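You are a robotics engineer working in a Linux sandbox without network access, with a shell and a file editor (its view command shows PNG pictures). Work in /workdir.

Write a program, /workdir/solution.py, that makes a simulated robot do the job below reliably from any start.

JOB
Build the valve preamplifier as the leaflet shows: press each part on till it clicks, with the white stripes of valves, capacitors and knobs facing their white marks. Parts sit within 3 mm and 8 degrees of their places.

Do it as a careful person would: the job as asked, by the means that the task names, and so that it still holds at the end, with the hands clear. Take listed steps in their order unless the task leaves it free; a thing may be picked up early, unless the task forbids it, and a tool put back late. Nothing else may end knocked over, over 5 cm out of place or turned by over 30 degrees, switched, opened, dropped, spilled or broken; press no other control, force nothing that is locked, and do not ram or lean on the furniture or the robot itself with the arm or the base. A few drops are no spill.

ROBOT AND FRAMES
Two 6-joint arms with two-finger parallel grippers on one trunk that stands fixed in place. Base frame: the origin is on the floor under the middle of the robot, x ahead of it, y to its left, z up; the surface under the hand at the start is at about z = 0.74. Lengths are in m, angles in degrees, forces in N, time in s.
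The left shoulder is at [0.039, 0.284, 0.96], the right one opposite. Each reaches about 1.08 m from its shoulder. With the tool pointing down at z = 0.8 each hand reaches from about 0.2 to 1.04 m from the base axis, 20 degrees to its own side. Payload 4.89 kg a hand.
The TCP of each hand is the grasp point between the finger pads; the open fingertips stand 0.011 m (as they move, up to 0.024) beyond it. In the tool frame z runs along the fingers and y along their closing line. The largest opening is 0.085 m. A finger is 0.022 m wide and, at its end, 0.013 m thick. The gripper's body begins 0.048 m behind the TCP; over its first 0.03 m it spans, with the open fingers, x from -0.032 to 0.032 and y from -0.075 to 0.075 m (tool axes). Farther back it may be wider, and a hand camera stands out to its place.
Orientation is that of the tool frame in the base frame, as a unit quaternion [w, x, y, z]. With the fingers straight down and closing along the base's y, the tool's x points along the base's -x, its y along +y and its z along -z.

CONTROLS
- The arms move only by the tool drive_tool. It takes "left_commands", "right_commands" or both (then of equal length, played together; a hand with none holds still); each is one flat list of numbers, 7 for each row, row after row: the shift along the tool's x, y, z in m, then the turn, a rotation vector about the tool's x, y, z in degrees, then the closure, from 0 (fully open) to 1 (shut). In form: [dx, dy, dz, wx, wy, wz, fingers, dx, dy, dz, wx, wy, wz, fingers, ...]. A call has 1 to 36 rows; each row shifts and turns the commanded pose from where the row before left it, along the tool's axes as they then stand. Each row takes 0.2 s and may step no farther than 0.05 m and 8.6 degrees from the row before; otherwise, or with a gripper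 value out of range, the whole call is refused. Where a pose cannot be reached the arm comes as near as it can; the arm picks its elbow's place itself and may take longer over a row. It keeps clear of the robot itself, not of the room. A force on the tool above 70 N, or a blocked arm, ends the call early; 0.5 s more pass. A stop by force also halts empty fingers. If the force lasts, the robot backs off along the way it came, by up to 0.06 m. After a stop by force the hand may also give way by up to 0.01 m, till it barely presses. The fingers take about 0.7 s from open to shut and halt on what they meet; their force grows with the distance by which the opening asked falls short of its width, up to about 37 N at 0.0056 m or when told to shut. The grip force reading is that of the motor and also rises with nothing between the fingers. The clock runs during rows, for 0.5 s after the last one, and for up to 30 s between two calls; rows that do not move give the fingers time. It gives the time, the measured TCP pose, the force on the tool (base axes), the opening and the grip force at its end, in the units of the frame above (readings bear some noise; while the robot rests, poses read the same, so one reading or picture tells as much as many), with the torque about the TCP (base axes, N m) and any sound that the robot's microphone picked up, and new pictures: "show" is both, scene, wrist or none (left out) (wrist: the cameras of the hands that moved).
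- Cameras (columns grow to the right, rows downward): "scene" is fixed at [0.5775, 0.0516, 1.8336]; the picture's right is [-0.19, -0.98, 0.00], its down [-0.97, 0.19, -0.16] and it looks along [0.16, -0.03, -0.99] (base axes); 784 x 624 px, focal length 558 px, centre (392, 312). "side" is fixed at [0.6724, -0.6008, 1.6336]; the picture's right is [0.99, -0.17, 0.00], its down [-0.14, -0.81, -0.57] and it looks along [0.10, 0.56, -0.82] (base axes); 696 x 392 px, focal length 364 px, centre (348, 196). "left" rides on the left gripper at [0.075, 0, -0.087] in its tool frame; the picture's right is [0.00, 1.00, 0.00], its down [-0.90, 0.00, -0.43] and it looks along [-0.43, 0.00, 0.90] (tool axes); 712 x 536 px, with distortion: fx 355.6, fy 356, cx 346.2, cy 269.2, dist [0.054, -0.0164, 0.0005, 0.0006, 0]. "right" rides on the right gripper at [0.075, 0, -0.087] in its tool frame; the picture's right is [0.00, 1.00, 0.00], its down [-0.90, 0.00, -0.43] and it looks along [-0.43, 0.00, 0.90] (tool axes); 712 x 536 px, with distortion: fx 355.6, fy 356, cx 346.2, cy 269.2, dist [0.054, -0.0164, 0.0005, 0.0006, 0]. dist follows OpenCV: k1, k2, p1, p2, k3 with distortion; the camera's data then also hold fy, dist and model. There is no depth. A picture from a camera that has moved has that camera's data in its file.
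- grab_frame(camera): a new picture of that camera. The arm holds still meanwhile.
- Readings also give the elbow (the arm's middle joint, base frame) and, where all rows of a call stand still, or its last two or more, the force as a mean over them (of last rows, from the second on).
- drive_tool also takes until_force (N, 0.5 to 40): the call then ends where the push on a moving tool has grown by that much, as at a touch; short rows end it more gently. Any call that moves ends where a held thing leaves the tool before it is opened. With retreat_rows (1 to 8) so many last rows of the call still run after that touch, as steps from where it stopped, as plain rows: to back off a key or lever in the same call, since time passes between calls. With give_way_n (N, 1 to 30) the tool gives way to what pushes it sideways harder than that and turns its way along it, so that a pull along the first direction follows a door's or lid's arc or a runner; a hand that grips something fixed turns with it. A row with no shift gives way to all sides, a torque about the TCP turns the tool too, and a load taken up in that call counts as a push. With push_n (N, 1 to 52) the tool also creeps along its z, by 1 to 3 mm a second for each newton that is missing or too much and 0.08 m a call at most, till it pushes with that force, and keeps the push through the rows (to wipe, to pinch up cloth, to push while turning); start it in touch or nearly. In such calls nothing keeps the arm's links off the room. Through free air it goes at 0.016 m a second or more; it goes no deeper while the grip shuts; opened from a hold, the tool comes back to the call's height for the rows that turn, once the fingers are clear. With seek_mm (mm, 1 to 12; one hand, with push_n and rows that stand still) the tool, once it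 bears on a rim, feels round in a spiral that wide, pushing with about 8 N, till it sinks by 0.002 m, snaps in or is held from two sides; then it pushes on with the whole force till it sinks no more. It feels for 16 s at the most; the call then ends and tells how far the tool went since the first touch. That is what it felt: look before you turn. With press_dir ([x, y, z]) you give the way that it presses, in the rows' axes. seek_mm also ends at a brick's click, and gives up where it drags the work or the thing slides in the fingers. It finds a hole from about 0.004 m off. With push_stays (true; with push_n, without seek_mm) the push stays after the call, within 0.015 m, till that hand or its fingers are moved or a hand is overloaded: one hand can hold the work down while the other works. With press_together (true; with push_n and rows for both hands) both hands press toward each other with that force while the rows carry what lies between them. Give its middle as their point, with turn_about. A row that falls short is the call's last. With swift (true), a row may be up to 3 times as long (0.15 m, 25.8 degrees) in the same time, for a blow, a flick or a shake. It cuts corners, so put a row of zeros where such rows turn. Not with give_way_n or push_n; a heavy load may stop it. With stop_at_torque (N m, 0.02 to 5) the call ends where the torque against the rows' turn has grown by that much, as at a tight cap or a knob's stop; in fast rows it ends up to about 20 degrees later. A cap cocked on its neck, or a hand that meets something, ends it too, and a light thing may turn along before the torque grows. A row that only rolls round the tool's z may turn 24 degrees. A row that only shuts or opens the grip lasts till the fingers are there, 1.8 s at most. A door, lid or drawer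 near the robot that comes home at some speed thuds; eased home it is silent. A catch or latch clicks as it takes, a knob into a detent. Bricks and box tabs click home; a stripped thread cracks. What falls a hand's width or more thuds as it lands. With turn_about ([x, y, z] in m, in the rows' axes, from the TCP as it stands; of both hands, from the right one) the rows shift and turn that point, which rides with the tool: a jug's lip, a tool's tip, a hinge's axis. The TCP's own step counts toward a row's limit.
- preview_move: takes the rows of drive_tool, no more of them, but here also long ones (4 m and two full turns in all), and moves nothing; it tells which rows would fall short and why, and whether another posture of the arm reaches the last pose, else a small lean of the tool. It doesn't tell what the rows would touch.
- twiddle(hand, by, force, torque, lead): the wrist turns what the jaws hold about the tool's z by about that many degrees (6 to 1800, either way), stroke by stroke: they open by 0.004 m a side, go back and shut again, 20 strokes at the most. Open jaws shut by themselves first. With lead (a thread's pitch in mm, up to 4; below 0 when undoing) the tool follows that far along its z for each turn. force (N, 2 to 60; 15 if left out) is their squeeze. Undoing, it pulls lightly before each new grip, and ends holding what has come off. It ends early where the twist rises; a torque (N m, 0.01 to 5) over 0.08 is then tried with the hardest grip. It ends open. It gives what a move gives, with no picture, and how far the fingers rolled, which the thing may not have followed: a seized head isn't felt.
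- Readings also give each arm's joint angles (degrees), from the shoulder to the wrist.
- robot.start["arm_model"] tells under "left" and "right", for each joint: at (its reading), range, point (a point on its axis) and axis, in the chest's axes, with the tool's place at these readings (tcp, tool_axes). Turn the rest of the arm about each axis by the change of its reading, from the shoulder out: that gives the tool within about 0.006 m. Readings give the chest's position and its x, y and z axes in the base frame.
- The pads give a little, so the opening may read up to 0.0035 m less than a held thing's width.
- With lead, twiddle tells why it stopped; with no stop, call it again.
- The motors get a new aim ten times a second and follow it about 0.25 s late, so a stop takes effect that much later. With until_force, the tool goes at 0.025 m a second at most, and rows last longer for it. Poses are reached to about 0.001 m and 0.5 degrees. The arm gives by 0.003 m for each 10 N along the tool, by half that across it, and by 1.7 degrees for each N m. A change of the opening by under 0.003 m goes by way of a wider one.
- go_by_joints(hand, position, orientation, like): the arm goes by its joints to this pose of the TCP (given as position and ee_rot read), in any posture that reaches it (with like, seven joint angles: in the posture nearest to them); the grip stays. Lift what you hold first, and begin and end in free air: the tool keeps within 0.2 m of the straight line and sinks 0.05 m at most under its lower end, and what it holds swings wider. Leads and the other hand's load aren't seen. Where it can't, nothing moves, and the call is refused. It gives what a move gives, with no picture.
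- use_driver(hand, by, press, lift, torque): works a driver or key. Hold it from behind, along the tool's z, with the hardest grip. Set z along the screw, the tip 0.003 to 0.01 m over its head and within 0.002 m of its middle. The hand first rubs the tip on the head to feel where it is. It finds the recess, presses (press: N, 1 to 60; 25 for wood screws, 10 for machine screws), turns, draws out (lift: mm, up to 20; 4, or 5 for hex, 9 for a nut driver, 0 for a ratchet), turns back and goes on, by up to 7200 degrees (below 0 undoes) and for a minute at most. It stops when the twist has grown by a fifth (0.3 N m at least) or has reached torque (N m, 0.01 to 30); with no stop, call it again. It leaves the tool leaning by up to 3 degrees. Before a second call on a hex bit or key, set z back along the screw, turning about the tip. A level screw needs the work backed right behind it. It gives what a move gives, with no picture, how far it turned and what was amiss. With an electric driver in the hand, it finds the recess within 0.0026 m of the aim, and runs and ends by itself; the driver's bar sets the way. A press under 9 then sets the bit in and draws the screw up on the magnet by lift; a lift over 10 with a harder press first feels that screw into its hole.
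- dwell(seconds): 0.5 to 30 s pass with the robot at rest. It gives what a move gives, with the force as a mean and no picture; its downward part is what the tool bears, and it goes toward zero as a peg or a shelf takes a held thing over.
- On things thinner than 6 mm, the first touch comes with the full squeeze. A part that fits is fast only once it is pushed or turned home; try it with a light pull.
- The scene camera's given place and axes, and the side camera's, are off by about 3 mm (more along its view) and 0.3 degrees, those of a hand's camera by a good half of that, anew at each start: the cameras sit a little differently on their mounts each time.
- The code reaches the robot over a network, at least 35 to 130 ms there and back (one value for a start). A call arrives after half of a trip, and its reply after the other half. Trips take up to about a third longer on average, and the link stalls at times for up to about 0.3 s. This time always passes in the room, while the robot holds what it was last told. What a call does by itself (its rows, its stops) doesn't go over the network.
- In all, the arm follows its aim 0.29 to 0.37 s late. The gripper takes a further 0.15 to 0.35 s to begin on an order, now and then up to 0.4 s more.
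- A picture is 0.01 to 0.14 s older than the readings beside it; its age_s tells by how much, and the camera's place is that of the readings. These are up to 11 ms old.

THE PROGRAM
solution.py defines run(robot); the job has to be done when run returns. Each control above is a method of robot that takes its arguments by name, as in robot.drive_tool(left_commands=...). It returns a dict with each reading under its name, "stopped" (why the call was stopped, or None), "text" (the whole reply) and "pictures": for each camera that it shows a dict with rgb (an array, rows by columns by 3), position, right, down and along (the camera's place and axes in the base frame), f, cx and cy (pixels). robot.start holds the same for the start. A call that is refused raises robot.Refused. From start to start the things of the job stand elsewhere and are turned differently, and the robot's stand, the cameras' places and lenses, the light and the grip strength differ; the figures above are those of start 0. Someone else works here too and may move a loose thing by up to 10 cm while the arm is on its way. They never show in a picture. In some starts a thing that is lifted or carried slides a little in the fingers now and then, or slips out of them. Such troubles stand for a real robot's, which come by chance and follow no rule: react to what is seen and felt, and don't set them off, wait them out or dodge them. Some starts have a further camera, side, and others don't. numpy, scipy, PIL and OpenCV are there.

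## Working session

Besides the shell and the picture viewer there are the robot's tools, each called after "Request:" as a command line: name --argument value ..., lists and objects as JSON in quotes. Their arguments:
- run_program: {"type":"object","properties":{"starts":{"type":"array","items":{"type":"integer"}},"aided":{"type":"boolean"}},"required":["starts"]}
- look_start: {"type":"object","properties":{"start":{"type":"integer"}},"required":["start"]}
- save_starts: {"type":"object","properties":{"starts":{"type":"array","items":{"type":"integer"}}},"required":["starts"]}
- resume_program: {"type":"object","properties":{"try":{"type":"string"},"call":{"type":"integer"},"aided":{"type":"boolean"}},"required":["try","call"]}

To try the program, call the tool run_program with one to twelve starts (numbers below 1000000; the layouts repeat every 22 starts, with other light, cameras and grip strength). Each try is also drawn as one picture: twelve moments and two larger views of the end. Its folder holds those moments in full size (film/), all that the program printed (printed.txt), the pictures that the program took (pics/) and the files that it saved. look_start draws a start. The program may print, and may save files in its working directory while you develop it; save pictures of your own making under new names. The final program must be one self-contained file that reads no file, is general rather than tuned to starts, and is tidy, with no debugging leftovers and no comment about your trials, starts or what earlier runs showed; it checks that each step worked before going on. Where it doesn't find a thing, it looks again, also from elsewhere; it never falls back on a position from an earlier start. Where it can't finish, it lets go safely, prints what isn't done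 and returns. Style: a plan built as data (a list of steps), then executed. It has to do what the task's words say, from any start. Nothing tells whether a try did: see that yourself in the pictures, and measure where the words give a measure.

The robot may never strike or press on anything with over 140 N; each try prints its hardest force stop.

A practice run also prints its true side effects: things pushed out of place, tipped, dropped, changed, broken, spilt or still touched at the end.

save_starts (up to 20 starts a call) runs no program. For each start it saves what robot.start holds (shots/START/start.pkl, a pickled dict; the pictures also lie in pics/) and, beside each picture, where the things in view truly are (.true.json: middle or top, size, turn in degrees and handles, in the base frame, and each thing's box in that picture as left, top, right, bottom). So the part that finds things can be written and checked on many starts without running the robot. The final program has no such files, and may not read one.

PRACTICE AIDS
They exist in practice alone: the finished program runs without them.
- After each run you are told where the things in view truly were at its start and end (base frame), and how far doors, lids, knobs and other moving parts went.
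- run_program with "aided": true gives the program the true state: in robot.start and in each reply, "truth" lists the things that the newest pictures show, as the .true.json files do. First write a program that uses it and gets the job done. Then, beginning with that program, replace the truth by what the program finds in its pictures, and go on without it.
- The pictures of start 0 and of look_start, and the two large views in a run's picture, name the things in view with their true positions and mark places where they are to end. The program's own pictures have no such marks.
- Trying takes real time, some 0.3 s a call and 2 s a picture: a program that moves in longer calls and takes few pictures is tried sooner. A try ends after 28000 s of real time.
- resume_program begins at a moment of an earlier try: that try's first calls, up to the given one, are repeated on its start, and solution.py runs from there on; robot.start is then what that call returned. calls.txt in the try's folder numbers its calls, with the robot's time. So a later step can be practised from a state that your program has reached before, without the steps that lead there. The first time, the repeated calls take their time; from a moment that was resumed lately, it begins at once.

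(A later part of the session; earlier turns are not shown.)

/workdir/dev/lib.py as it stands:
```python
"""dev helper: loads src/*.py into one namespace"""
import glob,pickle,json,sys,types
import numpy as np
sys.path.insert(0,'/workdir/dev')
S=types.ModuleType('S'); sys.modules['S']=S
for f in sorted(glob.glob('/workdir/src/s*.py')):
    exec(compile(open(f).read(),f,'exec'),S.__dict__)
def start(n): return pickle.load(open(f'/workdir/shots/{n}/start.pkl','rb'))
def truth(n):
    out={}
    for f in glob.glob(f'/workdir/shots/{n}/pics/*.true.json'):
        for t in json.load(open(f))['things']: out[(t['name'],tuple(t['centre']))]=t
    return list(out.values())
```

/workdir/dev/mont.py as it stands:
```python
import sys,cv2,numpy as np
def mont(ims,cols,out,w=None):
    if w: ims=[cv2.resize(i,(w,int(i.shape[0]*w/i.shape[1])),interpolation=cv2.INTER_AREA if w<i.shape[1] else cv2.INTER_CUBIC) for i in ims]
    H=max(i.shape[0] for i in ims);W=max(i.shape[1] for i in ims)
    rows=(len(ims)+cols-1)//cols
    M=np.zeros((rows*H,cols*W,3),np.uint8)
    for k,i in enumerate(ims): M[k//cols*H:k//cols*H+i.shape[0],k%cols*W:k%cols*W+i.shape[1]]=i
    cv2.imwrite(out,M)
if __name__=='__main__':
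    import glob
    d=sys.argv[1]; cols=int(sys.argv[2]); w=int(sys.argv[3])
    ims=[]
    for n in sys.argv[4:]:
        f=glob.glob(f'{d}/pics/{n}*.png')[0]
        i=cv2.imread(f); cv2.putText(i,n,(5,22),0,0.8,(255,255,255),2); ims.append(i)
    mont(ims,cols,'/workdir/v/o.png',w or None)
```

```bash
cd /workdir && wc -l src/* dev/debug.py dev/build.py && cat dev/debug.py && cat dev/build.py && ls
```

```text
   104 src/s1_head.py
   334 src/s2_geometry.py
   369 src/s3_vision.py
   332 src/s4_finders.py
   170 src/s5_bench.py
   357 src/s6_planner.py
   117 src/s7_arm.py
   307 src/s8_builder.py
    78 dev/debug.py
     5 dev/build.py
  2173 total
# ---- development logger (never part of the final program)
import pickle as _pk, time as _tm, traceback as _tb
_MOST=7; _LOG=[]; _T0=_tm.time(); _ST={'n':0,'clock':0,'truth':[],'b':None,'pic':None,'tsim':0.}
_NM={'valve':'valve','shield':'valve shield','green transformer':'transformer','yellow transformer':'transformer','capacitor':'capacitor','black knob':'large knob','red knob':'small knob'}
def _r(a,k=1000,d=1): return (np.asarray(a)*k).round(d).tolist()
import builtins as _bi
_F=open('log.txt','w')
def print(*a):
    _bi.print(*a,file=_F,flush=True)
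    if a and str(a[0]).startswith(('Not done','The pre','aborted','real','Traceback')): _bi.print(*a)
def _p(*a): print('%3d %5.0f'%(_ST['n'],_ST['clock']),*a)
def _snap(b):
    f=lambda t: t and dict(kind=t.kind.name,pose=t.pose.copy(),seen_from=t.seen_from,knows_top=t.knows_top,knows_face=t.knows_face,blank_sides=list(t.blank_sides),looks=list(t.looks),setbacks=t.setbacks,spread=t.spread)
    return dict(chassis=f(b.chassis),board=f(b.board),leaflet=f(b.leaflet),held=f(b.held),loose=[f(t) for t in b.loose],done=[s.name for s in b.done],table=b.table and b.table.pose)
def _err(kind,pose):
    c=apply(pose,[0,0,(kind.height-kind.pins)/2]); T=[t for t in _ST['truth'] if t['name']==_NM[kind.name]]
    if not T: return ''
    t=min(T,key=lambda t:length(c-t['centre']))
    if length(c-t['centre'])>.04: return 'notruth'
    return 'err%s yaw%.0f tilt%.0f/%.0f'%(_r(c-t['centre'],1000,0),wrapped(bearing(pose[:3,0])-t['yaw']-(90 if 'knob' in kind.name else -90)),angle_between(pose[:3,2],Z),t['tilt'])
class _Robot:
    def __init__(s,r): s.r=r; s.start=r.start; s.Refused=r.Refused
    def drive_tool(s,**k):
        t=_tm.time(); x=s.r.drive_tool(**k); _ST['tsim']+=_tm.time()-t; _ST['n']+=1; _ST['clock']=x['clock']; h='left' if 'left_commands' in k else 'right'
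        if (x['stopped'] and 'changed by as much' not in x['stopped']) or x.get('heard') or 'push_n' in k:
            _p('   ',h[0],'push' if 'push_n' in k else '',(x['stopped'] or '').split(':',1)[-1].split(';')[0][:90].replace(' it sank and bears again, or is held from two sides','ok'),x.get('heard') or '','F',x[h+'_contact_force'],'w',x[h+'_width'],*[l.split(':')[1] for l in x['text'].split('\n') if 'since the first touch' in l])
        return x
    def grab_frame(s,camera):
        t=_tm.time(); x=s.r.grab_frame(camera=camera); _ST['tsim']+=_tm.time()-t; _ST['n']+=1; _ST['truth']=x.get('truth') or []
        B=_ST['b']; a=B.arms.get(camera)
        _LOG.append(dict(n=_ST['n'],camera=camera,meta={k:v for k,v in x['pictures'][camera].items() if k!='rgb'},truth=_ST['truth'],bench=_snap(B.bench),by=[f.name for f in _tb.extract_stack()[-4:-1]],
            arm=a and dict(pose=a.pose,width=a.width,mount=a.mount,wood=a.wood,load=a.load if a.leg else None),scene_mount=B.scene_mount.copy()))
        return x
def _wrap(owner,name,before=None,after=None):
    f=owner[name] if isinstance(owner,dict) else getattr(owner,name)
    def g(*a,**k):
        c=before and before(*a,**k); out=f(*a,**k)
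        if after: after(out,c,*a,**k)
        return out
    owner.__setitem__(name,g) if isinstance(owner,dict) else setattr(owner,name,g)
def _d(t): return '%s%s%s'%(t.kind.name,_r(t.centre,1,3),'' if t.is_upright else 'L')
def _obs(out,old,b,view,**k):
    ch=['-'+_d(t) for t in old if t not in b.loose]+['+'+_d(t) for t in b.loose if t not in old]
    if ch: _p('  seen',*(ch if len(ch)<8 else [len(ch),'missing',[k.name for k in KINDS if b.missing(k)>0]]))
_wrap(Bench,'observe',lambda b,*a,**k:list(b.loose),_obs)
_wrap(Builder,'calibrate',None,lambda o,c,B,h:_p('calib',h,_r(B.arms[h].mount),_r(B.bench.chassis.pose[:2,3],1,4),round(float(bearing(B.bench.chassis.pose[:3,0])),2)))
_wrap(Builder,'prepare',None,lambda o,c,B:_p('prepared; unknown:',[(_d(t),round(float(t.seen_from),2),t.knows_top,t.knows_face) for t in B.bench.loose if not t.is_known],'real %.0f'%(_tm.time()-_T0)))
_wrap(globals(),'choose_leg',None,lambda l,c,b,p,s:_p(s.name+':',_d(l.part),l.hand,'tilt %.0f'%angle_between(l.grip.tool[:3,2],-Z),'h %.0f'%(1000*l.grip.tool[2,3]),'w %.0f'%(1000*l.grip.width),'seat' if l.is_last else 'to %s%s'%(_r(l.goal[:3,3],1,3),'' if l.goal[2,2]>.9 else 'L'),'cost %.1f'%l.cost))
def _loc(o,c,B,view,hand):
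    p=B.bench.chassis.pose; a=B.arms[hand]
    if length(p[:2,3]-c[:2,3])>.0018: _p('   chassis',_r(p[:2,3]-c[:2,3]),'%.2f'%wrapped(bearing(p[:3,0])-bearing(c[:3,0])),'n',landmarks_in_sight(view,p,B.bench.solids(B.bench.chassis)).sum())
_wrap(Builder,'locate_chassis',lambda B,*a:B.bench.chassis.pose,_loc)
_wrap(Builder,'lower',lambda B,a,*r:_err(a.leg.part.kind,a.pose@a.load),lambda o,c,B,a,*r:_p('   lowered %.1f'%(1000*o),c))
def _rel(B,a):
    if a.leg.part not in B.bench.loose: _p('   seated',_r((a.pose@a.load)[:3,3]-B.bench.seat(B.bench.done[-1])[:3,3]))
_wrap(Builder,'release',_rel)
_wrap(globals(),'turn_in_hand',None,lambda o,c,*a:abs(o)>4 and _p('   turned in hand %.1f'%o))
def _bd(o,c,b,v):
    if b.board and c<np.inf and b.board.seen_from==np.inf: _p('   board lost')
_wrap(Bench,'revisit_board',lambda b,v:b.board and b.board.seen_from,_bd)
class _Abort(Exception): pass
def _lg(B,a):
    if a.hand=='left':
        _ST['sb']=_ST.get('sb',0)+1; _p('   state',[(h[0],_r(x.pose[:3,3],1,3),_r(x.joints,1,0),x.width) for h,x in B.arms.items() if not x.is_parked])
        if _ST['sb']>_MOST: raise _Abort()
_wrap(Builder,'let_go',_lg)
def _sweep(B,h,t,d,*a):
    if d==.30:
        _ST['sw']=_ST.get('sw',0)+1
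        if _ST['sw']>12: raise _Abort()
_wrap(Builder,'look_down_on',_sweep)
def run(robot):
    B=_ST['b']=Builder(_Robot(robot))
    try: B.build(PLAN[_FIRST:_LAST])
    except _Abort: print('aborted by the logger')
    except Exception: print(_tb.format_exc()[-1500:])
    print('real %.0f in robot calls %.0f pictures %d'%(_tm.time()-_T0,_ST['tsim'],len(_LOG)))
    _pk.dump(_LOG,open('log.pkl','wb'))
import glob,sys
text='\n\n'.join(open(f).read().strip('\n')+'\n' for f in sorted(glob.glob('/workdir/src/s*.py')))
if len(sys.argv)>1:
    text+='\n\n_FIRST,_LAST=%s,%s\n'%tuple((sys.argv[2:]+['0','14'][len(sys.argv)-2:])[:2])+open('/workdir/dev/debug.py').read()
open('/workdir/solution.py','w').write(text); compile(text,'solution.py','exec'); print(text.count('\n'),'lines')
dev
pics
runs
shots
solution.py
src
start0
t2.py
tools_mont.py
v
```

```bash
cd /workdir && cat src/s1_head.py src/s7_arm.py src/s8_builder.py
```

```text
"""Builds the valve preamplifier as its leaflet shows.

PLAN lists the leaflet's steps. For each one the robot finds a loose part, looks at it
closely, plans a grip that suits both the part's place and its seat (by way of a resting
place where no single grip does), carries it over, presses it home and checks the result.

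Poses are 4 x 4 matrices; lengths are in m, angles in degrees, forces in N. A part's frame
lies in the middle of its body's underside, with z up its axis and x toward its white
stripe. The chassis's frame lies on the table, with x to its right and y to its back.
"""
import itertools
from dataclasses import dataclass, field, replace
from functools import lru_cache

import cv2
import numpy as np
from scipy.optimize import least_squares
from scipy.spatial.transform import Rotation


# ------------------------------------------------------------------ the kit and the plan

@dataclass(frozen=True)
class Kind:
    name: str
    colour: str
    half: tuple            # half the body's size along x and y
    height: float
    pins: float = 0.0      # how far the pins stand out below the body
    entry: float = 0.0     # height over its seat at which it begins to engage
    grips: tuple = ()      # (height on the axis, depth behind the fingertips, cost)
    is_round: bool = True
    is_marked: bool = True
    second_colour: str = 'grey'


VALVE = Kind('valve', 'dark', (0.015, 0.015), 0.070, 0.011, 0.011,
             ((0.017, 0.009, 0.0), (0.042, 0.015, 0.3), (0.030, 0.004, 1.5)))
SHIELD = Kind('shield', 'copper', (0.0218, 0.0218), 0.068, 0.0, 0.0135,
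              ((0.054, 0.014, 0.0), (0.061, 0.008, 0.5), (0.034, 0.010, 1.5)),
              is_marked=False, second_colour='shade')
INPUT = Kind('green transformer', 'green', (0.0187, 0.0227), 0.058, 0.011, 0.011,
             ((0.037, 0.015, 0.0), (0.048, 0.010, 0.5), (0.029, 0.008, 1.0)), is_round=False, is_marked=False)
OUTPUT = replace(INPUT, name='yellow transformer', colour='yellow')
CAPACITOR = Kind('capacitor', 'blue', (0.0132, 0.0132), 0.042, 0.011, 0.011,
                 ((0.026, 0.015, 0.0), (0.030, 0.008, 0.7), (0.024, 0.003, 1.5), (0.021, 0.0, 2.0)))
BLACK_KNOB = Kind('black knob', 'dark', (0.017, 0.017), 0.020, 0.0, 0.012,
                  ((0.014, 0.009, 0.0), (0.0165, 0.008, 0.3), (0.013, 0.002, 1.5)))
RED_KNOB = replace(BLACK_KNOB, name='red knob', colour='red', half=(0.013, 0.013))
KNOBS = (RED_KNOB, BLACK_KNOB)
KINDS = (CAPACITOR, INPUT, OUTPUT, RED_KNOB, SHIELD, BLACK_KNOB, VALVE)

CHASSIS = Kind('chassis', 'steel', (0.150, 0.090), 0.055, is_round=False)
BOARD = Kind('board', 'teak', (0.138, 0.068), 0.016, is_round=False)
LEAFLET = Kind('leaflet', 'paper', (0.210, 0.149), 0.004, is_round=False)
LEAFLET_LEAN = 60.0

DECK, SOCKET_TOP = CHASSIS.height, 0.0685
BACK_ROW, MIDDLE_ROW, FRONT_ROW = 0.0521, -0.0039, -0.0557
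FRONT, BACK = -90.0, 90.0
BOARD_HOLES = ((-0.1052, 0.036, 0.009), (-0.0348, 0.036, 0.009), (0.0451, 0.036, 0.0145),
               (-0.1052, -0.036, 0.011), (-0.0348, -0.036, 0.011), (0.0355, -0.036, 0.011),
               (0.1085, -0.036, 0.0145))


@dataclass(frozen=True)
class Step:
    name: str
    kind: Kind
    seat: tuple            # where the part's frame ends, in the chassis's frame
    faces: float           # where its stripe then points
    after: str = ''        # a step that this one would make impossible


PLAN = [
    Step('valve V2', VALVE, (0.0, BACK_ROW, SOCKET_TOP), FRONT),
    Step('valve V1', VALVE, (-0.058, BACK_ROW, SOCKET_TOP), FRONT),
    Step('valve V3', VALVE, (0.058, BACK_ROW, SOCKET_TOP), FRONT),
    Step('shield V2', SHIELD, (0.0, BACK_ROW, DECK), FRONT, after='valve V2'),
    Step('shield V1', SHIELD, (-0.058, BACK_ROW, DECK), FRONT, after='valve V1'),
    Step('shield V3', SHIELD, (0.058, BACK_ROW, DECK), FRONT, after='valve V3'),
    Step('transformer INPUT', INPUT, (-0.118, BACK_ROW, SOCKET_TOP), FRONT),
    Step('transformer OUTPUT', OUTPUT, (0.118, BACK_ROW, SOCKET_TOP), FRONT),
    Step('left capacitor', CAPACITOR, (-0.088, MIDDLE_ROW, SOCKET_TOP), FRONT),
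    Step('right capacitor', CAPACITOR, (0.088, MIDDLE_ROW, SOCKET_TOP), FRONT),
    Step('knob BASS', RED_KNOB, (-0.040, FRONT_ROW, DECK + 0.002), BACK),
    Step('knob TREBLE', RED_KNOB, (0.040, FRONT_ROW, DECK + 0.002), BACK),
    Step('knob GAIN', BLACK_KNOB, (-0.112, FRONT_ROW, DECK + 0.002), BACK),
    Step('knob LEVEL', BLACK_KNOB, (0.112, FRONT_ROW, DECK + 0.002), BACK),
]

TABLE, TABLE_HALF = 0.74, (0.32, 0.72)     # its height, and half of the size that matters
CLOSE = 0.30               # a look from nearer than this is good enough to grip by
X, Y, Z = np.eye(3)


class Setback(Exception):
    """Something did not go as planned; the robot takes stock and tries again."""


class Impasse(Exception):
    """Trying again would not help."""


# ------------------------------------------------------------------ driving an arm

STRIDE, SWIVEL, MOST_ROWS = 0.046, 8.0, 36       # the most that a row shifts and turns, and rows to a call
TOUCH = 4.0                                      # the force at which a guarded move ends


def paced(effort):
    """Shares of a way, one for each row, that begin and end gently; 'effort' is its length in full rows."""
    count = int(np.ceil(effort)) + 2
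    speeds = np.minimum(np.minimum(np.arange(count) + 1, count - np.arange(count)), 3)
    return np.cumsum(speeds) / speeds.sum()


def between(start, goal, shares):
    """Poses on the straight way from one pose to another."""
    twist = Rotation.from_matrix(start[:3, :3].T @ goal[:3, :3]).as_rotvec()
    return pose_at(start[:3, 3] + shares[:, None] * (goal[:3, 3] - start[:3, 3]),
                   start[:3, :3] @ Rotation.from_rotvec(shares[:, None] * twist).as_matrix())


def effort_of(start, goal):
    return np.max(np.array(difference(start, goal)) / (STRIDE, SWIVEL))


class Arm:
    """One arm with its gripper and its camera."""

    def __init__(self, robot, hand):
        self.robot, self.hand = robot, hand
        self.mount = self.wood = None          # what is known of its camera
        self.leg = self.load = None            # the carry that it is on, and the part's pose in the tool's frame
        self.has_clicked = False
        self.read(robot.start)
        self.opening = self.width

    def read(self, reply):
        w, x, y, z = reply[f'{self.hand}_ee_rot']
        self.pose = pose_at(reply[f'{self.hand}_position'], Rotation.from_quat([x, y, z, w]).as_matrix())
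        self.joints = np.delete(reply[f'{self.hand}_joint angles'], 2)
        self.width, self.force = reply[f'{self.hand}_width'], np.array(reply[f'{self.hand}_contact_force'])
        self.stop = reply.get('stopped') or ''
        self.has_clicked |= any(sound in str(reply.get('heard')) for sound in ('snap', 'click'))

    @property
    def is_parked(self):
        return difference(self.pose, parking(self.hand))[0] < 0.02

    def follow(self, poses, **options):
        """Drives the tool through the poses, a row to each; tells whether it went all the way."""
        steps = inverse(np.array([self.pose, *poses[:-1]])) @ poses
        closure = np.clip(1.0 - self.opening / FULL_OPENING, 0.0, 1.0)
        rows = np.c_[steps[:, :3, 3], Rotation.from_matrix(steps[:, :3, :3]).as_rotvec(degrees=True), np.full(len(steps), closure)]
        for first in range(0, len(rows), MOST_ROWS):
            reply = self.robot.drive_tool(**{f'{self.hand}_commands': rows[first:first + MOST_ROWS].ravel().tolist()}, **options)
            self.read(reply)
            if self.stop:
                return False
        return True

    def glide(self, goal, **options):
        """Moves the tool straight to a pose; tells whether it went all the way."""
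        return self.follow(between(self.pose, goal, paced(effort_of(self.pose, goal))), **options)

    def feel_down(self, goal):
        """Moves slowly to a pose, or till the tool touches something; tells how far above the pose it ends."""
        count = int(np.ceil(max(2.0 * effort_of(self.pose, goal), 1.0)))
        self.follow(between(self.pose, goal, np.arange(1, count + 1) / count), until_force=TOUCH)
        return self.pose[2, 3] - goal[2, 3]

    def come_down(self, goal):
        """Feels its way down to a pose from right above it."""
        above = shifted(goal, (self.pose[2, 3] - goal[2, 3]) * Z)
        if np.any(np.array(difference(self.pose, above)) > (0.0025, 3.0)):
            self.glide(above)
        return self.feel_down(goal)

    def rise(self):
        self.glide(shifted(self.pose, HOVER * Z))

    def settle(self, goal):
        """Takes out what is left of a move's error."""
        for _ in range(3):
            if np.all(np.array(difference(self.pose, goal)) < (0.0009, 0.6)):
                break
            self.follow([goal])

    def travel(self, goal, solids):
        """Moves through free air, round the solids."""
        load = self.leg and np.vstack([solid.skin(0.02) for solid in Thing(self.leg.part.kind, self.load).solids()])
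        path = plan_path(self.hand, self.pose, goal, max(self.width, self.opening), solids, load)
        tools = forward_kinematics(self.hand, path)[0]
        efforts = np.cumsum([0.0] + [effort_of(*pair) + 1e-6 for pair in zip(tools, tools[1:])])
        joints = np.stack([np.interp(paced(efforts[-1]) * efforts[-1], efforts, column) for column in path.T], axis=1)
        has_arrived = self.follow([*forward_kinematics(self.hand, joints)[0], goal])
        if not has_arrived or np.any(np.array(difference(self.pose, goal)) > (0.008, 3.0)):
            raise Setback(f'the {self.hand} arm was stopped on its way')

    def set_opening(self, opening):
        self.opening = opening
        self.follow([self.pose])

    def is_closed_on(self, grip):
        return -0.0045 < self.width - grip.width < 0.003

    def push_home(self, force):
        """Presses straight down, feeling round for the hole; tells whether the part has found it."""
        self.follow([self.pose], push_n=force, seek_mm=5.0, press_dir=(-self.pose[2, :3]).tolist())
        return self.has_clicked or 'it sank' in self.stop

    def look(self):
        picture = self.robot.grab_frame(camera=self.hand)['pictures'][self.hand]
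        wood, share = wood_colour(picture['rgb'])
        if share > 0.1 or self.wood is None:
            self.wood = wood
        view = View(picture, np.zeros(6) if self.mount is None else self.mount, self.wood)
        view.screens = gripper_solids(self.pose, self.width)
        return view
# ------------------------------------------------------------------ doing the job

ATTEMPTS, MOST_LEGS, MOST_LOOKS = 6, 12, 3
MOST_SLIDE = 0.025         # how much lower than it was gripped a part may come to hang
SWEEP = [(x, y) for row, y in enumerate(np.linspace(0.5, -0.6, 6)) for x in (0.70, 0.95)[::(-1) ** row]]


class Builder:
    """Carries out the plan."""

    def __init__(self, robot):
        self.robot, self.bench = robot, Bench()
        self.arms = {hand: Arm(robot, hand) for hand in SIDES}
        self.scene_mount, self.scene_axes = np.zeros(6), np.eye(3)

    def build(self, plan):
        if self.persist(self.prepare):
            for step in plan:
                if step.after in ('', *(done.name for done in self.bench.done)):
                    self.persist(self.fit, step)
        self.persist(self.park)
        left = [step.name for step in plan if step not in self.bench.done]
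        print('Not done: ' + ', '.join(left) if left else 'The preamplifier is built.')

    def persist(self, task, *arguments):
        """Does a task; after a setback it frees the hands, takes stock and tries again. Tells whether it worked."""
        for attempt in range(ATTEMPTS):
            try:
                if attempt:
                    self.survey()
                task(*arguments)
                return True
            except (Setback, Impasse, self.robot.Refused) as trouble:
                print(f'Setback: {trouble}')
                for arm in self.arms.values():
                    self.let_go(arm)
                if isinstance(trouble, Impasse):
                    break
        return False

    # -------------------------------------------------------------- moving about

    def park(self, but=None):
        for hand, arm in self.arms.items():
            if hand != but and not arm.is_parked:
                arm.travel(parking(hand), self.bench.solids())

    def go(self, hand, tool, opening=0.0):
        """Brings a hand to a pose, with the other one out of the way."""
        self.park(but=hand)
        arm = self.arms[hand]
        if not arm.leg:
            arm.opening = opening
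        arm.travel(tool, self.bench.solids())
        return arm

    # -------------------------------------------------------------- looking

    def prepare(self):
        if not self.bench.chassis:
            self.survey()
        for hand in ('right', 'left'):
            if self.arms[hand].mount is None:
                self.calibrate(hand)
        for part in sorted(self.bench.loose, key=lambda part: -part.centre[1]):
            self.inspect(part)

    def survey(self):
        """Looks at the whole table from above, with the arms out of the way."""
        self.park()
        view = View(self.robot.grab_frame(camera='scene')['pictures']['scene'], self.scene_mount)
        self.scene_axes = view.pose[:3, :3]
        self.bench.find_furnishings(view)
        if not self.bench.chassis:
            raise Setback('the chassis is not in sight')
        self.bench.observe(view, is_thorough=True)

    def look_down_on(self, hand, target, distance, roll=0.0):
        """A steep view of a point, with the wrist rolled about so far."""
        tools, joints, eyes = look_poses(hand, target, (distance,), self.bench.solids())
        if not len(tools):
            raise Setback(f'the {hand} hand cannot get a view')
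        costs = np.abs(joints[:, 5] - roll) + 2.0 * np.abs(angle_between(eyes - target, Z) - 20.0) + 0.3 * np.abs(joints[:, 4] - 90.0)
        return self.go(hand, tools[costs.argmin()], FULL_OPENING).look()

    def calibrate(self, hand):
        """Works out how a hand's camera sits on its mount, and where the chassis is, from three looks at it."""
        bench, chassis = self.bench, self.bench.chassis
        views = [self.look_down_on(hand, chassis.pose[:3, 3] + DECK * Z, 0.22, roll * SIDES[hand]) for roll in (-110.0, 0.0, 110.0)]
        pose, mount = fit_chassis(views, chassis.pose, bench.solids(chassis), reach=0.016)
        if pose is None:
            bench.chassis = None
            raise Setback('the print on the chassis is not where it should be')
        self.arms[hand].mount = mount
        if chassis.seen_from > CLOSE:
            error = pose[:3, 3] - chassis.pose[:3, 3]
            self.scene_mount[:3] += error @ self.scene_axes
            for thing in (bench.board, bench.leaflet, *bench.loose):
                if thing and thing.seen_from > 0.5:
                    thing.pose = shifted(thing.pose, error)
        chassis.pose, chassis.seen_from = pose, 0.22
        for view in views:
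            bench.observe(view)

    def locate_chassis(self, view, hand):
        """Brings the chassis's pose up to date, where a hand's view shows enough of its print."""
        chassis, solids = self.bench.chassis, self.bench.solids(self.bench.chassis)
        if landmarks_in_sight(view, chassis.pose, solids).sum() >= 15:
            pose = fit_chassis([view], chassis.pose, solids, self.arms[hand].mount, 0.004 if chassis.seen_from < CLOSE else 0.016)[0]
            chassis.seen_from = np.inf if pose is None else 0.22
            if pose is None:
                raise Setback('the chassis is not where it was')
            chassis.pose = pose

    def inspect(self, part):
        """Looks at a part from close by till its place, its stance, its top and its stripe are known, or no look helps."""
        for _ in range(2 * MOST_LOOKS):
            if part not in self.bench.loose or len(part.looks) >= MOST_LOOKS or part.is_known:
                break
            look = plan_look(self.bench, part, {hand: (arm.joints, not arm.is_parked) for hand, arm in self.arms.items()})
            if not look:
                break
            hand, tool, eye = look
            part.looks.append(eye)
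            self.bench.observe(self.go(hand, tool, FULL_OPENING).look())
        if part.blank_sides and not part.knows_face:
            part.pose = spun(part.pose, bearing(unseen_sides(part).sum(axis=0)))

    def find(self, kind):
        """The loose parts of a kind, each seen from close by; searches the table where there is none."""
        for place in (None, *SWEEP, None):
            for _ in range(MOST_LOOKS):
                parts = self.bench.loose_of(kind)
                for part in parts:
                    self.inspect(part)
                if parts == self.bench.loose_of(kind):
                    break
            if self.bench.loose_of(kind):
                return self.bench.loose_of(kind)
            if place:
                self.bench.observe(self.look_down_on(nearer_hand(place), np.array([*place, TABLE]), 0.30), is_thorough=True)
            else:
                self.survey()
        raise Impasse(f'no {kind.name} is to be found')

    # -------------------------------------------------------------- handling the parts

    def fit(self, step):
        """Brings a part to its seat, in as many carries as that takes."""
        if self.bench.chassis.seen_from > CLOSE:
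            middle = self.bench.chassis.pose[:3, 3] + DECK * Z
            self.locate_chassis(self.look_down_on(nearer_hand(middle), middle, 0.22), nearer_hand(middle))
        for _ in range(MOST_LEGS):
            if self.bench.board and np.isinf(self.bench.board.seen_from):
                self.survey()
            leg = choose_leg(self.bench, self.find(step.kind), step)
            try:
                if self.pick(leg):
                    self.deliver(self.arms[leg.hand], step)
            except Setback:
                leg.part.setbacks += 1
                self.bench.upset.add(leg.part.kind)
                raise
            if step in self.bench.done:
                return
        raise Setback(f'{step.name} takes too many carries')

    def pick(self, leg):
        """Grips the leg's part and lifts it; tells False where a last look shows that the plan no longer holds."""
        bench, part, grip, planned = self.bench, leg.part, leg.grip, leg.part.pose
        arm = self.go(leg.hand, shifted(part.pose @ grip.tool, HOVER * Z), grip.opening)
        bench.observe(arm.look())
        tool = part.pose @ grip.tool
        if (part not in bench.loose or np.any(np.array(difference(planned, part.pose)) > (0.006, 8.0))
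                or (leg.is_last and not part.knows_face)
                or not is_accessible(leg.hand, tool, grip, bench.solids(part))):
            return False
        if arm.come_down(tool) > 0.003:
            part.forget()
            raise Setback(f'the fingers met something on the way down to the {part.kind.name}')
        arm.settle(tool)
        arm.set_opening(0.0)
        if not arm.is_closed_on(grip):
            arm.set_opening(max(grip.opening, arm.width + SLACK))
            part.forget()
            raise Setback(f'the fingers did not close on the {part.kind.name}')
        arm.leg, arm.load = leg, pose_at(local(arm.pose, tool[:3, 3]) * [1.0, 0.0, 1.0]) @ inverse(grip.tool)
        bench.loose.remove(part)
        bench.held = part
        arm.rise()
        return True

    def deliver(self, arm, step):
        """Carries the held part to its leg's goal, which moves along with the chassis or the board under it."""
        bench, leg, kind = self.bench, arm.leg, arm.leg.part.kind
        self.carry(arm, leg.goal)
        view = arm.look()
        angle = turn_in_hand(view, kind, arm.pose @ arm.load) if leg.is_last and kind in KNOBS else 0.0
        view.screens += Thing(kind, arm.pose @ arm.load).solids()
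        base = next((slab for slab in bench.slabs() if slab.is_under(leg.goal[:3, 3])), None)
        before = base and base.pose
        bench.observe(view)
        if leg.is_last:
            self.locate_chassis(view, arm.hand)
        elif base and np.isinf(base.seen_from):
            raise Setback(f'the {base.kind.name} is not where it was')
        goal = base.pose @ inverse(before) @ leg.goal if base else leg.goal
        if abs(angle) > 4.0:
            arm.load = spun(arm.load, angle)
            if not is_accessible(arm.hand, goal @ inverse(arm.load), leg.grip, bench.solids()):
                raise Setback(f'the {kind.name} has turned in the fingers')
        if leg.is_last:
            self.press(arm, goal, step)
        elif self.put_down(arm, goal):
            self.leave(arm, goal)
        else:
            raise Setback(f'the {kind.name} does not come to rest')

    def carry(self, arm, goal):
        if arm.is_closed_on(arm.leg.grip):
            self.go(arm.hand, shifted(goal @ inverse(arm.load), HOVER * Z))
        if not arm.is_closed_on(arm.leg.grip):
            raise Setback(f'the {arm.leg.part.kind.name} has left the fingers')

    def lower(self, arm, goal, entry=0.011):
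        """Brings the held part down on a place till it touches; tells how far above the place it then is."""
        tool = goal @ inverse(arm.load)
        if arm.come_down(shifted(tool, (entry + 0.003) * Z)) < 0.002:
            arm.settle(shifted(tool, (entry + 0.003) * Z))
            arm.feel_down(shifted(tool, -0.012 * Z))
        return arm.pose[2, 3] - tool[2, 3]

    def put_down(self, arm, goal):
        """Lowers the held part on a resting place, feeling for a hole where there is one; tells whether it rests there."""
        height = self.lower(arm, goal)
        if arm.leg.part.kind.pins and goal[2, 2] > 0.98 and self.bench.board and self.bench.board.is_under(goal[:3, 3]):
            if 0.005 < height < 0.016:
                arm.push_home(8.0)
            return abs((arm.pose @ arm.load)[2, 3] - goal[2, 3]) < 0.007
        return -0.010 < height < MOST_SLIDE

    def engage(self, arm, seat, entry):
        """Feels for the way in, on the seat and then round it; tells whether the held part has found it."""
        for offset in (0.0, *(0.0035 * radial([0.0, 120.0, 240.0]))):
            if self.lower(arm, shifted(seat, offset), entry) > entry + MOST_SLIDE or not arm.is_closed_on(arm.leg.grip):
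                break
            if arm.has_clicked or arm.push_home(18.0):
                return True
            arm.glide(shifted(arm.pose, 0.004 * Z))
        return False

    def press(self, arm, seat, step):
        """Presses the held part on till it clicks; one that sticks halfway is given slack to right itself."""
        arm.has_clicked = False
        for attempt in range(3 if self.engage(arm, seat, step.kind.entry) else 0):
            if arm.has_clicked or not arm.is_closed_on(arm.leg.grip):
                break
            if attempt:
                arm.set_opening(arm.leg.grip.width + 0.005)
                arm.set_opening(0.0)
            arm.push_home(26.0)
        if not arm.has_clicked:
            self.bench.chassis.seen_from = np.inf
            raise Setback(f'{step.name} did not click')
        self.bench.done.append(step)
        self.release(arm)

    def leave(self, arm, goal):
        """Leaves the held part where it has come to rest."""
        part = arm.leg.part
        part.pose = shifted(goal, ((arm.pose @ arm.load)[:3, 3] - goal[:3, 3]) * [1.0, 1.0, 0.0])
        part.looks, part.blank_sides, part.spread = [], [], 0.002 ** 2 * np.eye(2)
        if arm.leg.grip.is_awkward:
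            part.forget()
        self.bench.loose.append(part)
        self.release(arm)

    def release(self, arm):
        arm.set_opening(arm.leg.grip.opening)
        arm.leg = self.bench.held = None
        arm.rise()

    def let_go(self, arm):
        """Frees a hand after a setback: a part that it still holds goes back to where it came from."""
        if arm.pose[2, 3] < TABLE + 0.18:
            arm.rise()
        for _ in range(ATTEMPTS):
            if not arm.leg or arm.width < 0.01:
                break
            part = arm.leg.part
            try:
                self.go(arm.hand, shifted(part.pose @ inverse(arm.load), HOVER * Z))
            except Setback:
                continue
            self.put_down(arm, part.pose)
            self.leave(arm, part.pose)
            part.forget()
        if arm.leg and arm.width < 0.01:
            arm.leg = self.bench.held = None


def nearer_hand(place):
    return 'left' if place[1] > 0.0 else 'right'


def run(robot):
    Builder(robot).build(PLAN)
```

```bash
cd /workdir && cat src/s5_bench.py && cat dev/rp.py && cat dev/lg.sh
```

```text
# ------------------------------------------------------------------ what is known of the table

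class Bench:
    """The things on the table, as last seen."""

    def __init__(self):
        self.chassis = self.board = self.leaflet = self.table = self.ground = None
        self.loose, self.done, self.phantoms, self.clutter = [], [], [], []
        self.upset = set()         # the kinds of which a part may have fallen
        self.held = None

    def seat(self, step):
        return self.chassis.pose @ pose_at(step.seat, turn(Z, step.faces))

    def slabs(self):
        return [slab for slab in (self.chassis, self.board) if slab]

    def solids(self, *without):
        mounted = [Thing(step.kind, self.seat(step)) for step in self.done]
        things = [*self.slabs(), self.leaflet, *mounted, *self.loose]
        return solids_of(thing for thing in things if thing and thing not in without) + self.clutter

    def loose_of(self, kind):
        return [part for part in self.loose if part.kind is kind]

    def missing(self, kind):
        known = [*self.loose, *self.done, *([self.held] if self.held else [])]
        return sum(step.kind is kind for step in PLAN) - sum(item.kind is kind for item in known)

    def find_furnishings(self, view):
        """Finds the table, the chassis, the board and the leaflet."""
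        self.table = self.table or find_table(view)
        self.ground = self.ground or Ground(self.table)
        self.chassis = find_furnishing(view, CHASSIS, self.table, self.chassis)
        self.board = find_furnishing(view, BOARD, self.table, self.board)
        self.leaflet = find_furnishing(view, LEAFLET, self.table, self.leaflet)

    def observe(self, view, is_thorough=False):
        """Brings the loose parts up to date from a view, and looks there for those that are missing.

        A thorough look also considers parts that have fallen over, or on to the chassis.
        """
        self.revisit_board(view)
        shown = [self.revisit(view, part) for part in sorted(self.loose, key=lambda part: length(part.centre - view.eye))]
        missing = {kind for kind in KINDS if self.missing(kind) > 0}
        if missing:
            covers = self.solids(*self.slabs(), *self.loose) + solids_of(filter(None, shown)) + view.screens
            free = view.blot(table_mask(view, self.table), covers)
            self.discover(view, free, 0.0, view.blot(np.ones_like(free), self.chassis.solids()))
            if is_thorough or missing & self.upset:
                self.discover(view, free, 1.0)
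        self.ground.enter(view, [solid for solid in self.solids() if solid not in self.clutter])
        self.clutter = self.ground.clutter()

    def revisit_board(self, view):
        """Refines the board's pose from a close view, or marks the board as lost."""
        board, solids = self.board, self.solids(self.board)
        distance = length(board.centre - view.eye) if board else np.inf
        share = Outline(view, BOARD, board.pose, solids).share if distance < 0.40 else 0.0
        if share > 0.35:
            pose = search(view, BOARD, board.pose, 0.010, solids)[1]
            score, pose = snap_to_edges(view, BOARD, pose, LEVEL_FREEDOM, solids, (6.0, 4.0, 3.0, 2.0, 1.5))
            if score < FOUND:
                board.seen_from = np.inf
            elif share > 0.5 and distance < 1.25 * board.seen_from:
                board.pose, board.seen_from = pose, distance

    def revisit(self, view, part):
        """Checks a part against a view; gives it as that view shows it, or None if it is gone."""
        kind, distance, solids = part.kind, length(part.centre - view.eye), self.solids(part, self.board)
        share = Outline(view, kind, part.pose, solids).share
        is_overview = view.eye[2] > TABLE + 0.7
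        if share < 0.55 or (distance > 0.38 and not is_overview):
            return part
        spread = part.spread + view.spread(part.centre) + 0.001 ** 2 * np.eye(2)
        is_vague = max(distance, part.seen_from) > 0.5 and not (kind.is_round and part.is_upright)
        tries = [search(view, kind, twisted(part.pose, np.r_[np.zeros(5), np.radians(yaw)], part.centre), 0.012, solids, spread)
                 for yaw in ((-12.0, -6.0, 0.0, 6.0, 12.0) if is_vague else (0.0,))]
        score, pose = settle(view, kind, max(tries, key=lambda item: item[0])[1], solids)
        if distance < CLOSE and share > 0.8 and (score < SURE or not part.knows_stance):
            score, pose = self.reconsider(view, part, pose, solids)
        if distance < CLOSE and (score < FOUND or not Thing(kind, pose).is_upright):
            free_score, free_pose = settle(view, kind, pose, solids, FULL_FREEDOM, 0.005)
            if free_score > max(score + 0.08, SURE) and not Thing(kind, free_pose).is_upright:
                score, pose = free_score, free_pose
        if score < LOST and share > 0.8:
            self.loose.remove(part)
            if part.seen_from > 0.5 and not is_overview:
                self.phantoms.append(part)
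            return None
        shown = Thing(kind, pose, distance, view.spread(part.centre) / share ** 4)
        if score > FOUND and not is_overview:
            if strangeness(shown.centre - part.centre, spread) > 4.0 and share > 0.8:
                part.forget()
            blend(part, shown)
            if distance < CLOSE:
                read_marks(view, part, pose, solids)
        return shown

    def reconsider(self, view, part, pose, solids):
        """Lets a close view decide how a part stands or lies; gives the match and the pose that it favours."""
        kind = part.kind
        score, best, lead = likeliest_stance(view, Thing(kind, pose), self.slabs(), solids, kind in self.upset)
        if is_same_stance(kind, best, pose):
            best = best if best[:3, 2] @ pose[:3, 2] > 0.0 else flipped(kind, best)
            best = spun(best, bearing(pose[:3, 0] @ best[:3, :3]) if kind.is_round else 180.0 * (pose[:3, 0] @ best[:3, 0] < 0.0))
        elif score < NEW or (part.knows_stance and lead < 0.1):
            return settle(view, kind, pose, solids)
        else:
            part.forget()
            part.pose = best
        part.certainty += lead * (score > FOUND)
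        return score, best

    def discover(self, view, free, odds, region=1.0):
        """Adds the missing parts that show where the picture is free, and marks those places as taken."""
        for colour in dict.fromkeys(kind.colour for kind in KINDS):
            kinds = [kind for kind in KINDS if kind.colour == colour]
            if all(self.missing(kind) <= 0 for kind in kinds):
                continue
            solids = self.solids(self.board)
            found = [fit for kind in kinds for fit in find_parts(view, kind, free * region, self.slabs(), solids, odds)]
            for score, kind, pose in sorted(found, key=lambda fit: -fit[0]):
                part = Thing(kind, pose)
                part.seen_from, part.spread = length(part.centre - view.eye), view.spread(part.centre)
                if score > NEW and sample(free * region, view.project(part.centre)) > 0.5 and self.has_room_for(part):
                    self.loose.append(part)
                    view.blot(free, part.solids())
                    if part.seen_from < CLOSE:
                        read_marks(view, part, pose, solids)

    def has_room_for(self, part):
        """Whether a newly seen part can be real. A close look outvotes a far one."""
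        axis = apply(part.pose, np.linspace(0.25, 0.75, 3)[:, None] * part.kind.height * Z)
        if self.table.distance(part.centre) > 0.02:
            return False
        if any(solid.distance(axis).min() < 0.4 * min(part.kind.half[0], 0.015) for solid in self.solids()):
            return False
        if part.seen_from > 0.5 and any(old.kind is part.kind and length(old.centre - part.centre) < 0.01 for old in self.phantoms):
            return False
        if self.missing(part.kind) <= 0:
            rivals = [other for other in self.loose if other.kind is part.kind and other.seen_from > 0.5]
            if part.seen_from > CLOSE or not rivals:
                return False
            self.loose = [other for other in self.loose if other not in rivals]
        return True


def blend(part, shown):
    """Moves a part toward where a view shows it, as far as that view is the surer."""
    gain = part.spread @ np.linalg.inv(part.spread + shown.spread)
    centre = part.centre + np.r_[gain @ (shown.centre - part.centre)[:2], 0.0]
    if shown.seen_from < 1.25 * part.seen_from:
        part.pose, centre[2] = shown.pose, shown.centre[2]
    part.pose = shifted(part.pose, centre - part.centre)
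    part.spread = part.spread - gain @ part.spread + 0.0005 ** 2 * np.eye(2)
    part.seen_from = min(part.seen_from, shown.seen_from)


def read_marks(view, part, pose, solids):
    """Turns a part's frame so that it agrees with the end and the stripe that the view shows at this pose."""
    kind, verdict = part.kind, end_verdict(view, part.kind, pose, solids)
    if verdict is False:
        part.pose, pose = flipped(kind, part.pose), flipped(kind, pose)
    part.knows_top |= verdict is not None
    angle, blank = stripe_angle(view, kind, pose, solids) if kind.is_marked else (0.0, [])
    part.blank_sides += blank
    if angle is not None:
        part.pose, part.knows_face = spun(part.pose, angle), True
        part.knows_top |= kind in KNOBS
"""replay helpers: entries of a run's log with their pictures"""
from lib import *
import cv2,time,os
from mont import mont
KIND={k.name:k for k in (*S.KINDS,S.CHASSIS,S.BOARD,S.LEAFLET)}
NM={'valve':'valve','shield':'valve shield','green transformer':'transformer','yellow transformer':'transformer','capacitor':'capacitor','black knob':'large knob','red knob':'small knob'}
def rundir(r): return glob.glob('/workdir/runs/%03d_start%d'%r if isinstance(r,tuple) else '/workdir/runs/%03d_*'%r)[0]
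def load(r):
    d=rundir(r); L=pickle.load(open(d+'/log.pkl','rb'))
    fs=[f for f in sorted(glob.glob(d+'/pics/*.png')) if not os.path.basename(f).startswith('000_')]
    js={}
    for f in fs: js.setdefault((f.split('_')[-1][:-4],tuple(json.load(open(f[:-4]+'.json'))['position'])),[]).append(f)
    for e in L:
        q=js.get((e['camera'],tuple(e['meta']['position']))); e['file']=q.pop(0) if q else None; e['run']=r
    return {e['n']:e for e in L}
def thing(d):
    if not d: return None
    t=S.Thing(KIND[d['kind']],d['pose'].copy())
    for k in ('seen_from','knows_top','knows_face','setbacks'): setattr(t,k,d[k])
    t.certainty=d.get('certainty',0.); t.spread=d.get('spread',t.spread); t.blank_sides=list(d['blank_sides']); t.looks=list(d['looks']); return t
def bench(e):
    d=e['bench']; b=S.Bench(); b.table=S.Solid(d['table'] if np.shape(d['table'])==(4,4) else S.pose_at([.925,0,.74]),S.TABLE_HALF,-.1,.1)
    b.ground=S.Ground(b.table); b.upset={KIND[k] for k in d.get('upset',())}
    for k in ('chassis','board','leaflet','held'): setattr(b,k,thing(d[k]))
    b.loose=[thing(t) for t in d['loose']]; b.done=[s for n in d['done'] for s in S.PLAN if s.name==n]; return b
def view(e,L=None):
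    p=dict(e['meta'],rgb=cv2.imread(e['file'])[...,::-1]); a=e['arm']
    if not a: return S.View(p,e['scene_mount'])
    m=a['mount']
    if m is None: m=next((x['arm']['mount'] for x in (L or {}).values() if x['camera']==e['camera'] and x['arm']['mount'] is not None),np.zeros(6))
    w,sh=S.wood_colour(p['rgb']); v=S.View(p,m,w if sh>.1 or a['wood'] is None else a['wood']); v.screens=S.gripper_solids(a['pose'],a['width']); return v
def tthing(t,k):
    R=S.turn(S.Z,t['yaw']+(90 if 'knob' in k.name else -90))
    if t['tilt']>20: R=R@S.turn(S.Y,t['tilt'])@S.turn(S.Z,90)
    return S.Thing(k,S.pose_at(np.array(t['centre'])-R[:,2]*(k.height-k.pins)/2,R),.2,knows_top=True,knows_face=True)
def crop(v,c,half=.06,size=240,outlines=(),text=None):
    """enlarged crop round a world point, with outlines [(kind,pose,colour)]"""
    px=v.project(np.array(c)); h=half*v.scale(np.array(c)); k=size/(2*h)
    M=np.array([[k,0,size/2-k*px[0]],[0,k,size/2-k*px[1]]]); im=cv2.warpAffine(v.rgb[...,::-1].astype(np.uint8),M,(size,size),flags=cv2.INTER_CUBIC)
    for kind,pose,col in outlines:
        for p in S.Outline(v,kind,pose).pixels@M[:,:2].T+M[:,2]: cv2.circle(im,(int(round(p[0])),int(round(p[1]))),1 if size>300 else 0,col,-1)
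    if text: cv2.putText(im,text,(3,13),0,.42,(0,0,0),3); cv2.putText(im,text,(3,13),0,.42,(255,255,255),1)
    return im
def sheet(ims,cols,out='/workdir/v/o.png'):
    ims=ims+[np.zeros_like(ims[0])]*(-len(ims)%cols); cv2.imwrite(out,np.vstack([np.hstack(ims[i:i+cols]) for i in range(0,len(ims),cols)]))

def nearest_truth(e,k,c,r=.04):
    ts=[t for t in e['truth'] if t['name']==NM[k.name] and S.length(np.array(t['centre'])-c)<r]
    return min(ts,key=lambda t:S.length(np.array(t['centre'])-c)) if ts else None
def held_crop(e,L,size=300):
    k=KIND[e['bench']['held']['kind']]; P=e['arm']['pose']@e['arm']['load']
    return crop(view(e,L),S.apply(P,[0,0,k.height/2]),.04,size,[(k,P,(0,255,0))],str(e['n']))
def part_crops(L,ns,k,xy,size=250,half=.05):
    out=[]
    for n in ns:
        e=L[n]; b=bench(e); v=view(e,L); ps=[p for p in b.loose if p.kind is k and S.length(p.centre[:2]-xy)<.04]
        c=ps[0].centre if ps else np.array([*xy,.755])
        if not v.sees(c[None])[0] or S.length(c-v.eye)>.33: continue
        t=nearest_truth(e,k,c); ol=[]
        if ps:
            ol=[(k,ps[0].pose.copy(),(0,255,0))]; sh=b.revisit(v,ps[0]); p=ps[0]
            print(n,e['by'][1],'d %.2f'%S.length(c-v.eye),'top',p.knows_top,'face',p.knows_face,'axis',p.pose[:3,2].round(2),'err',t and (1000*(S.apply(p.pose,[0,0,(k.height-k.pins)/2])-t['centre'])).round().tolist(),t and (t['yaw'],t['tilt']))
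            if sh: ol.append((k,p.pose,(255,0,255)))
        out.append(crop(v,c,half,size,ol,str(n)))
    return out
def case(r,n,k,c=None,size=200,upset=False):
    """crop of a part before (green) and after (magenta) a revisit"""
    L=load(r); e=L[n]; b=bench(e); v=view(e,L); out=[]
    for p in b.loose_of(k):
        if S.length(p.centre-v.eye)>.3 or S.Outline(v,k,p.pose,b.solids(p,b.board)).share<.55 or (c is not None and S.length(p.centre[:2]-c)>.04): continue
        if upset: b.upset.add(k)
        t=nearest_truth(e,k,p.centre); old=p.pose.copy(); p.certainty=0.; c0=p.centre; sol=b.solids(p,b.board); sh=b.revisit(v,p)
        sc=S.settle(v,k,sh.pose,sol)[0] if sh else 0
        st=S.settle(v,k,S.search(v,k,tthing(t,k).pose,.003,sol)[1],sol)[0] if t else 0
        print(r,n,k.name,'before',t and (1000*(c0-t['centre'])).round().tolist(),'after',t and sh and (1000*(sh.centre-t['centre'])).round().tolist(),'score %.2f true %.2f'%(sc,st),'blend',t and (1000*(p.centre-t['centre'])).round().tolist())
        out.append(crop(v,c0,.055,size,[(k,old,(0,255,0))]+([(k,sh.pose,(255,0,255))] if sh else []),'%d/%d'%(r[1],n)))
    return out
#!/bin/bash
# anomalies of a try's log, with the leg that they belong to
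f=/workdir/runs/$(printf %03d $1)_start$2/log.txt
echo "== $2"
awk '/ cost /{leg=$0; shown=0; next} /seated|push ok snap|calib|seen 1[34] missing|as was asked snap|^real|unknown: \[\]/{next} /lowered/{low=$0; next} /  state /{next} /   chassis/{next} {if(!shown&&leg)print leg; shown=1; if(low&&/push|Setback/)print low; low=""; print}' $f | sed 's/the fingers //; s/  */ /g' | cut -c1-${W:-150} | uniq | head -${3:-60}
```

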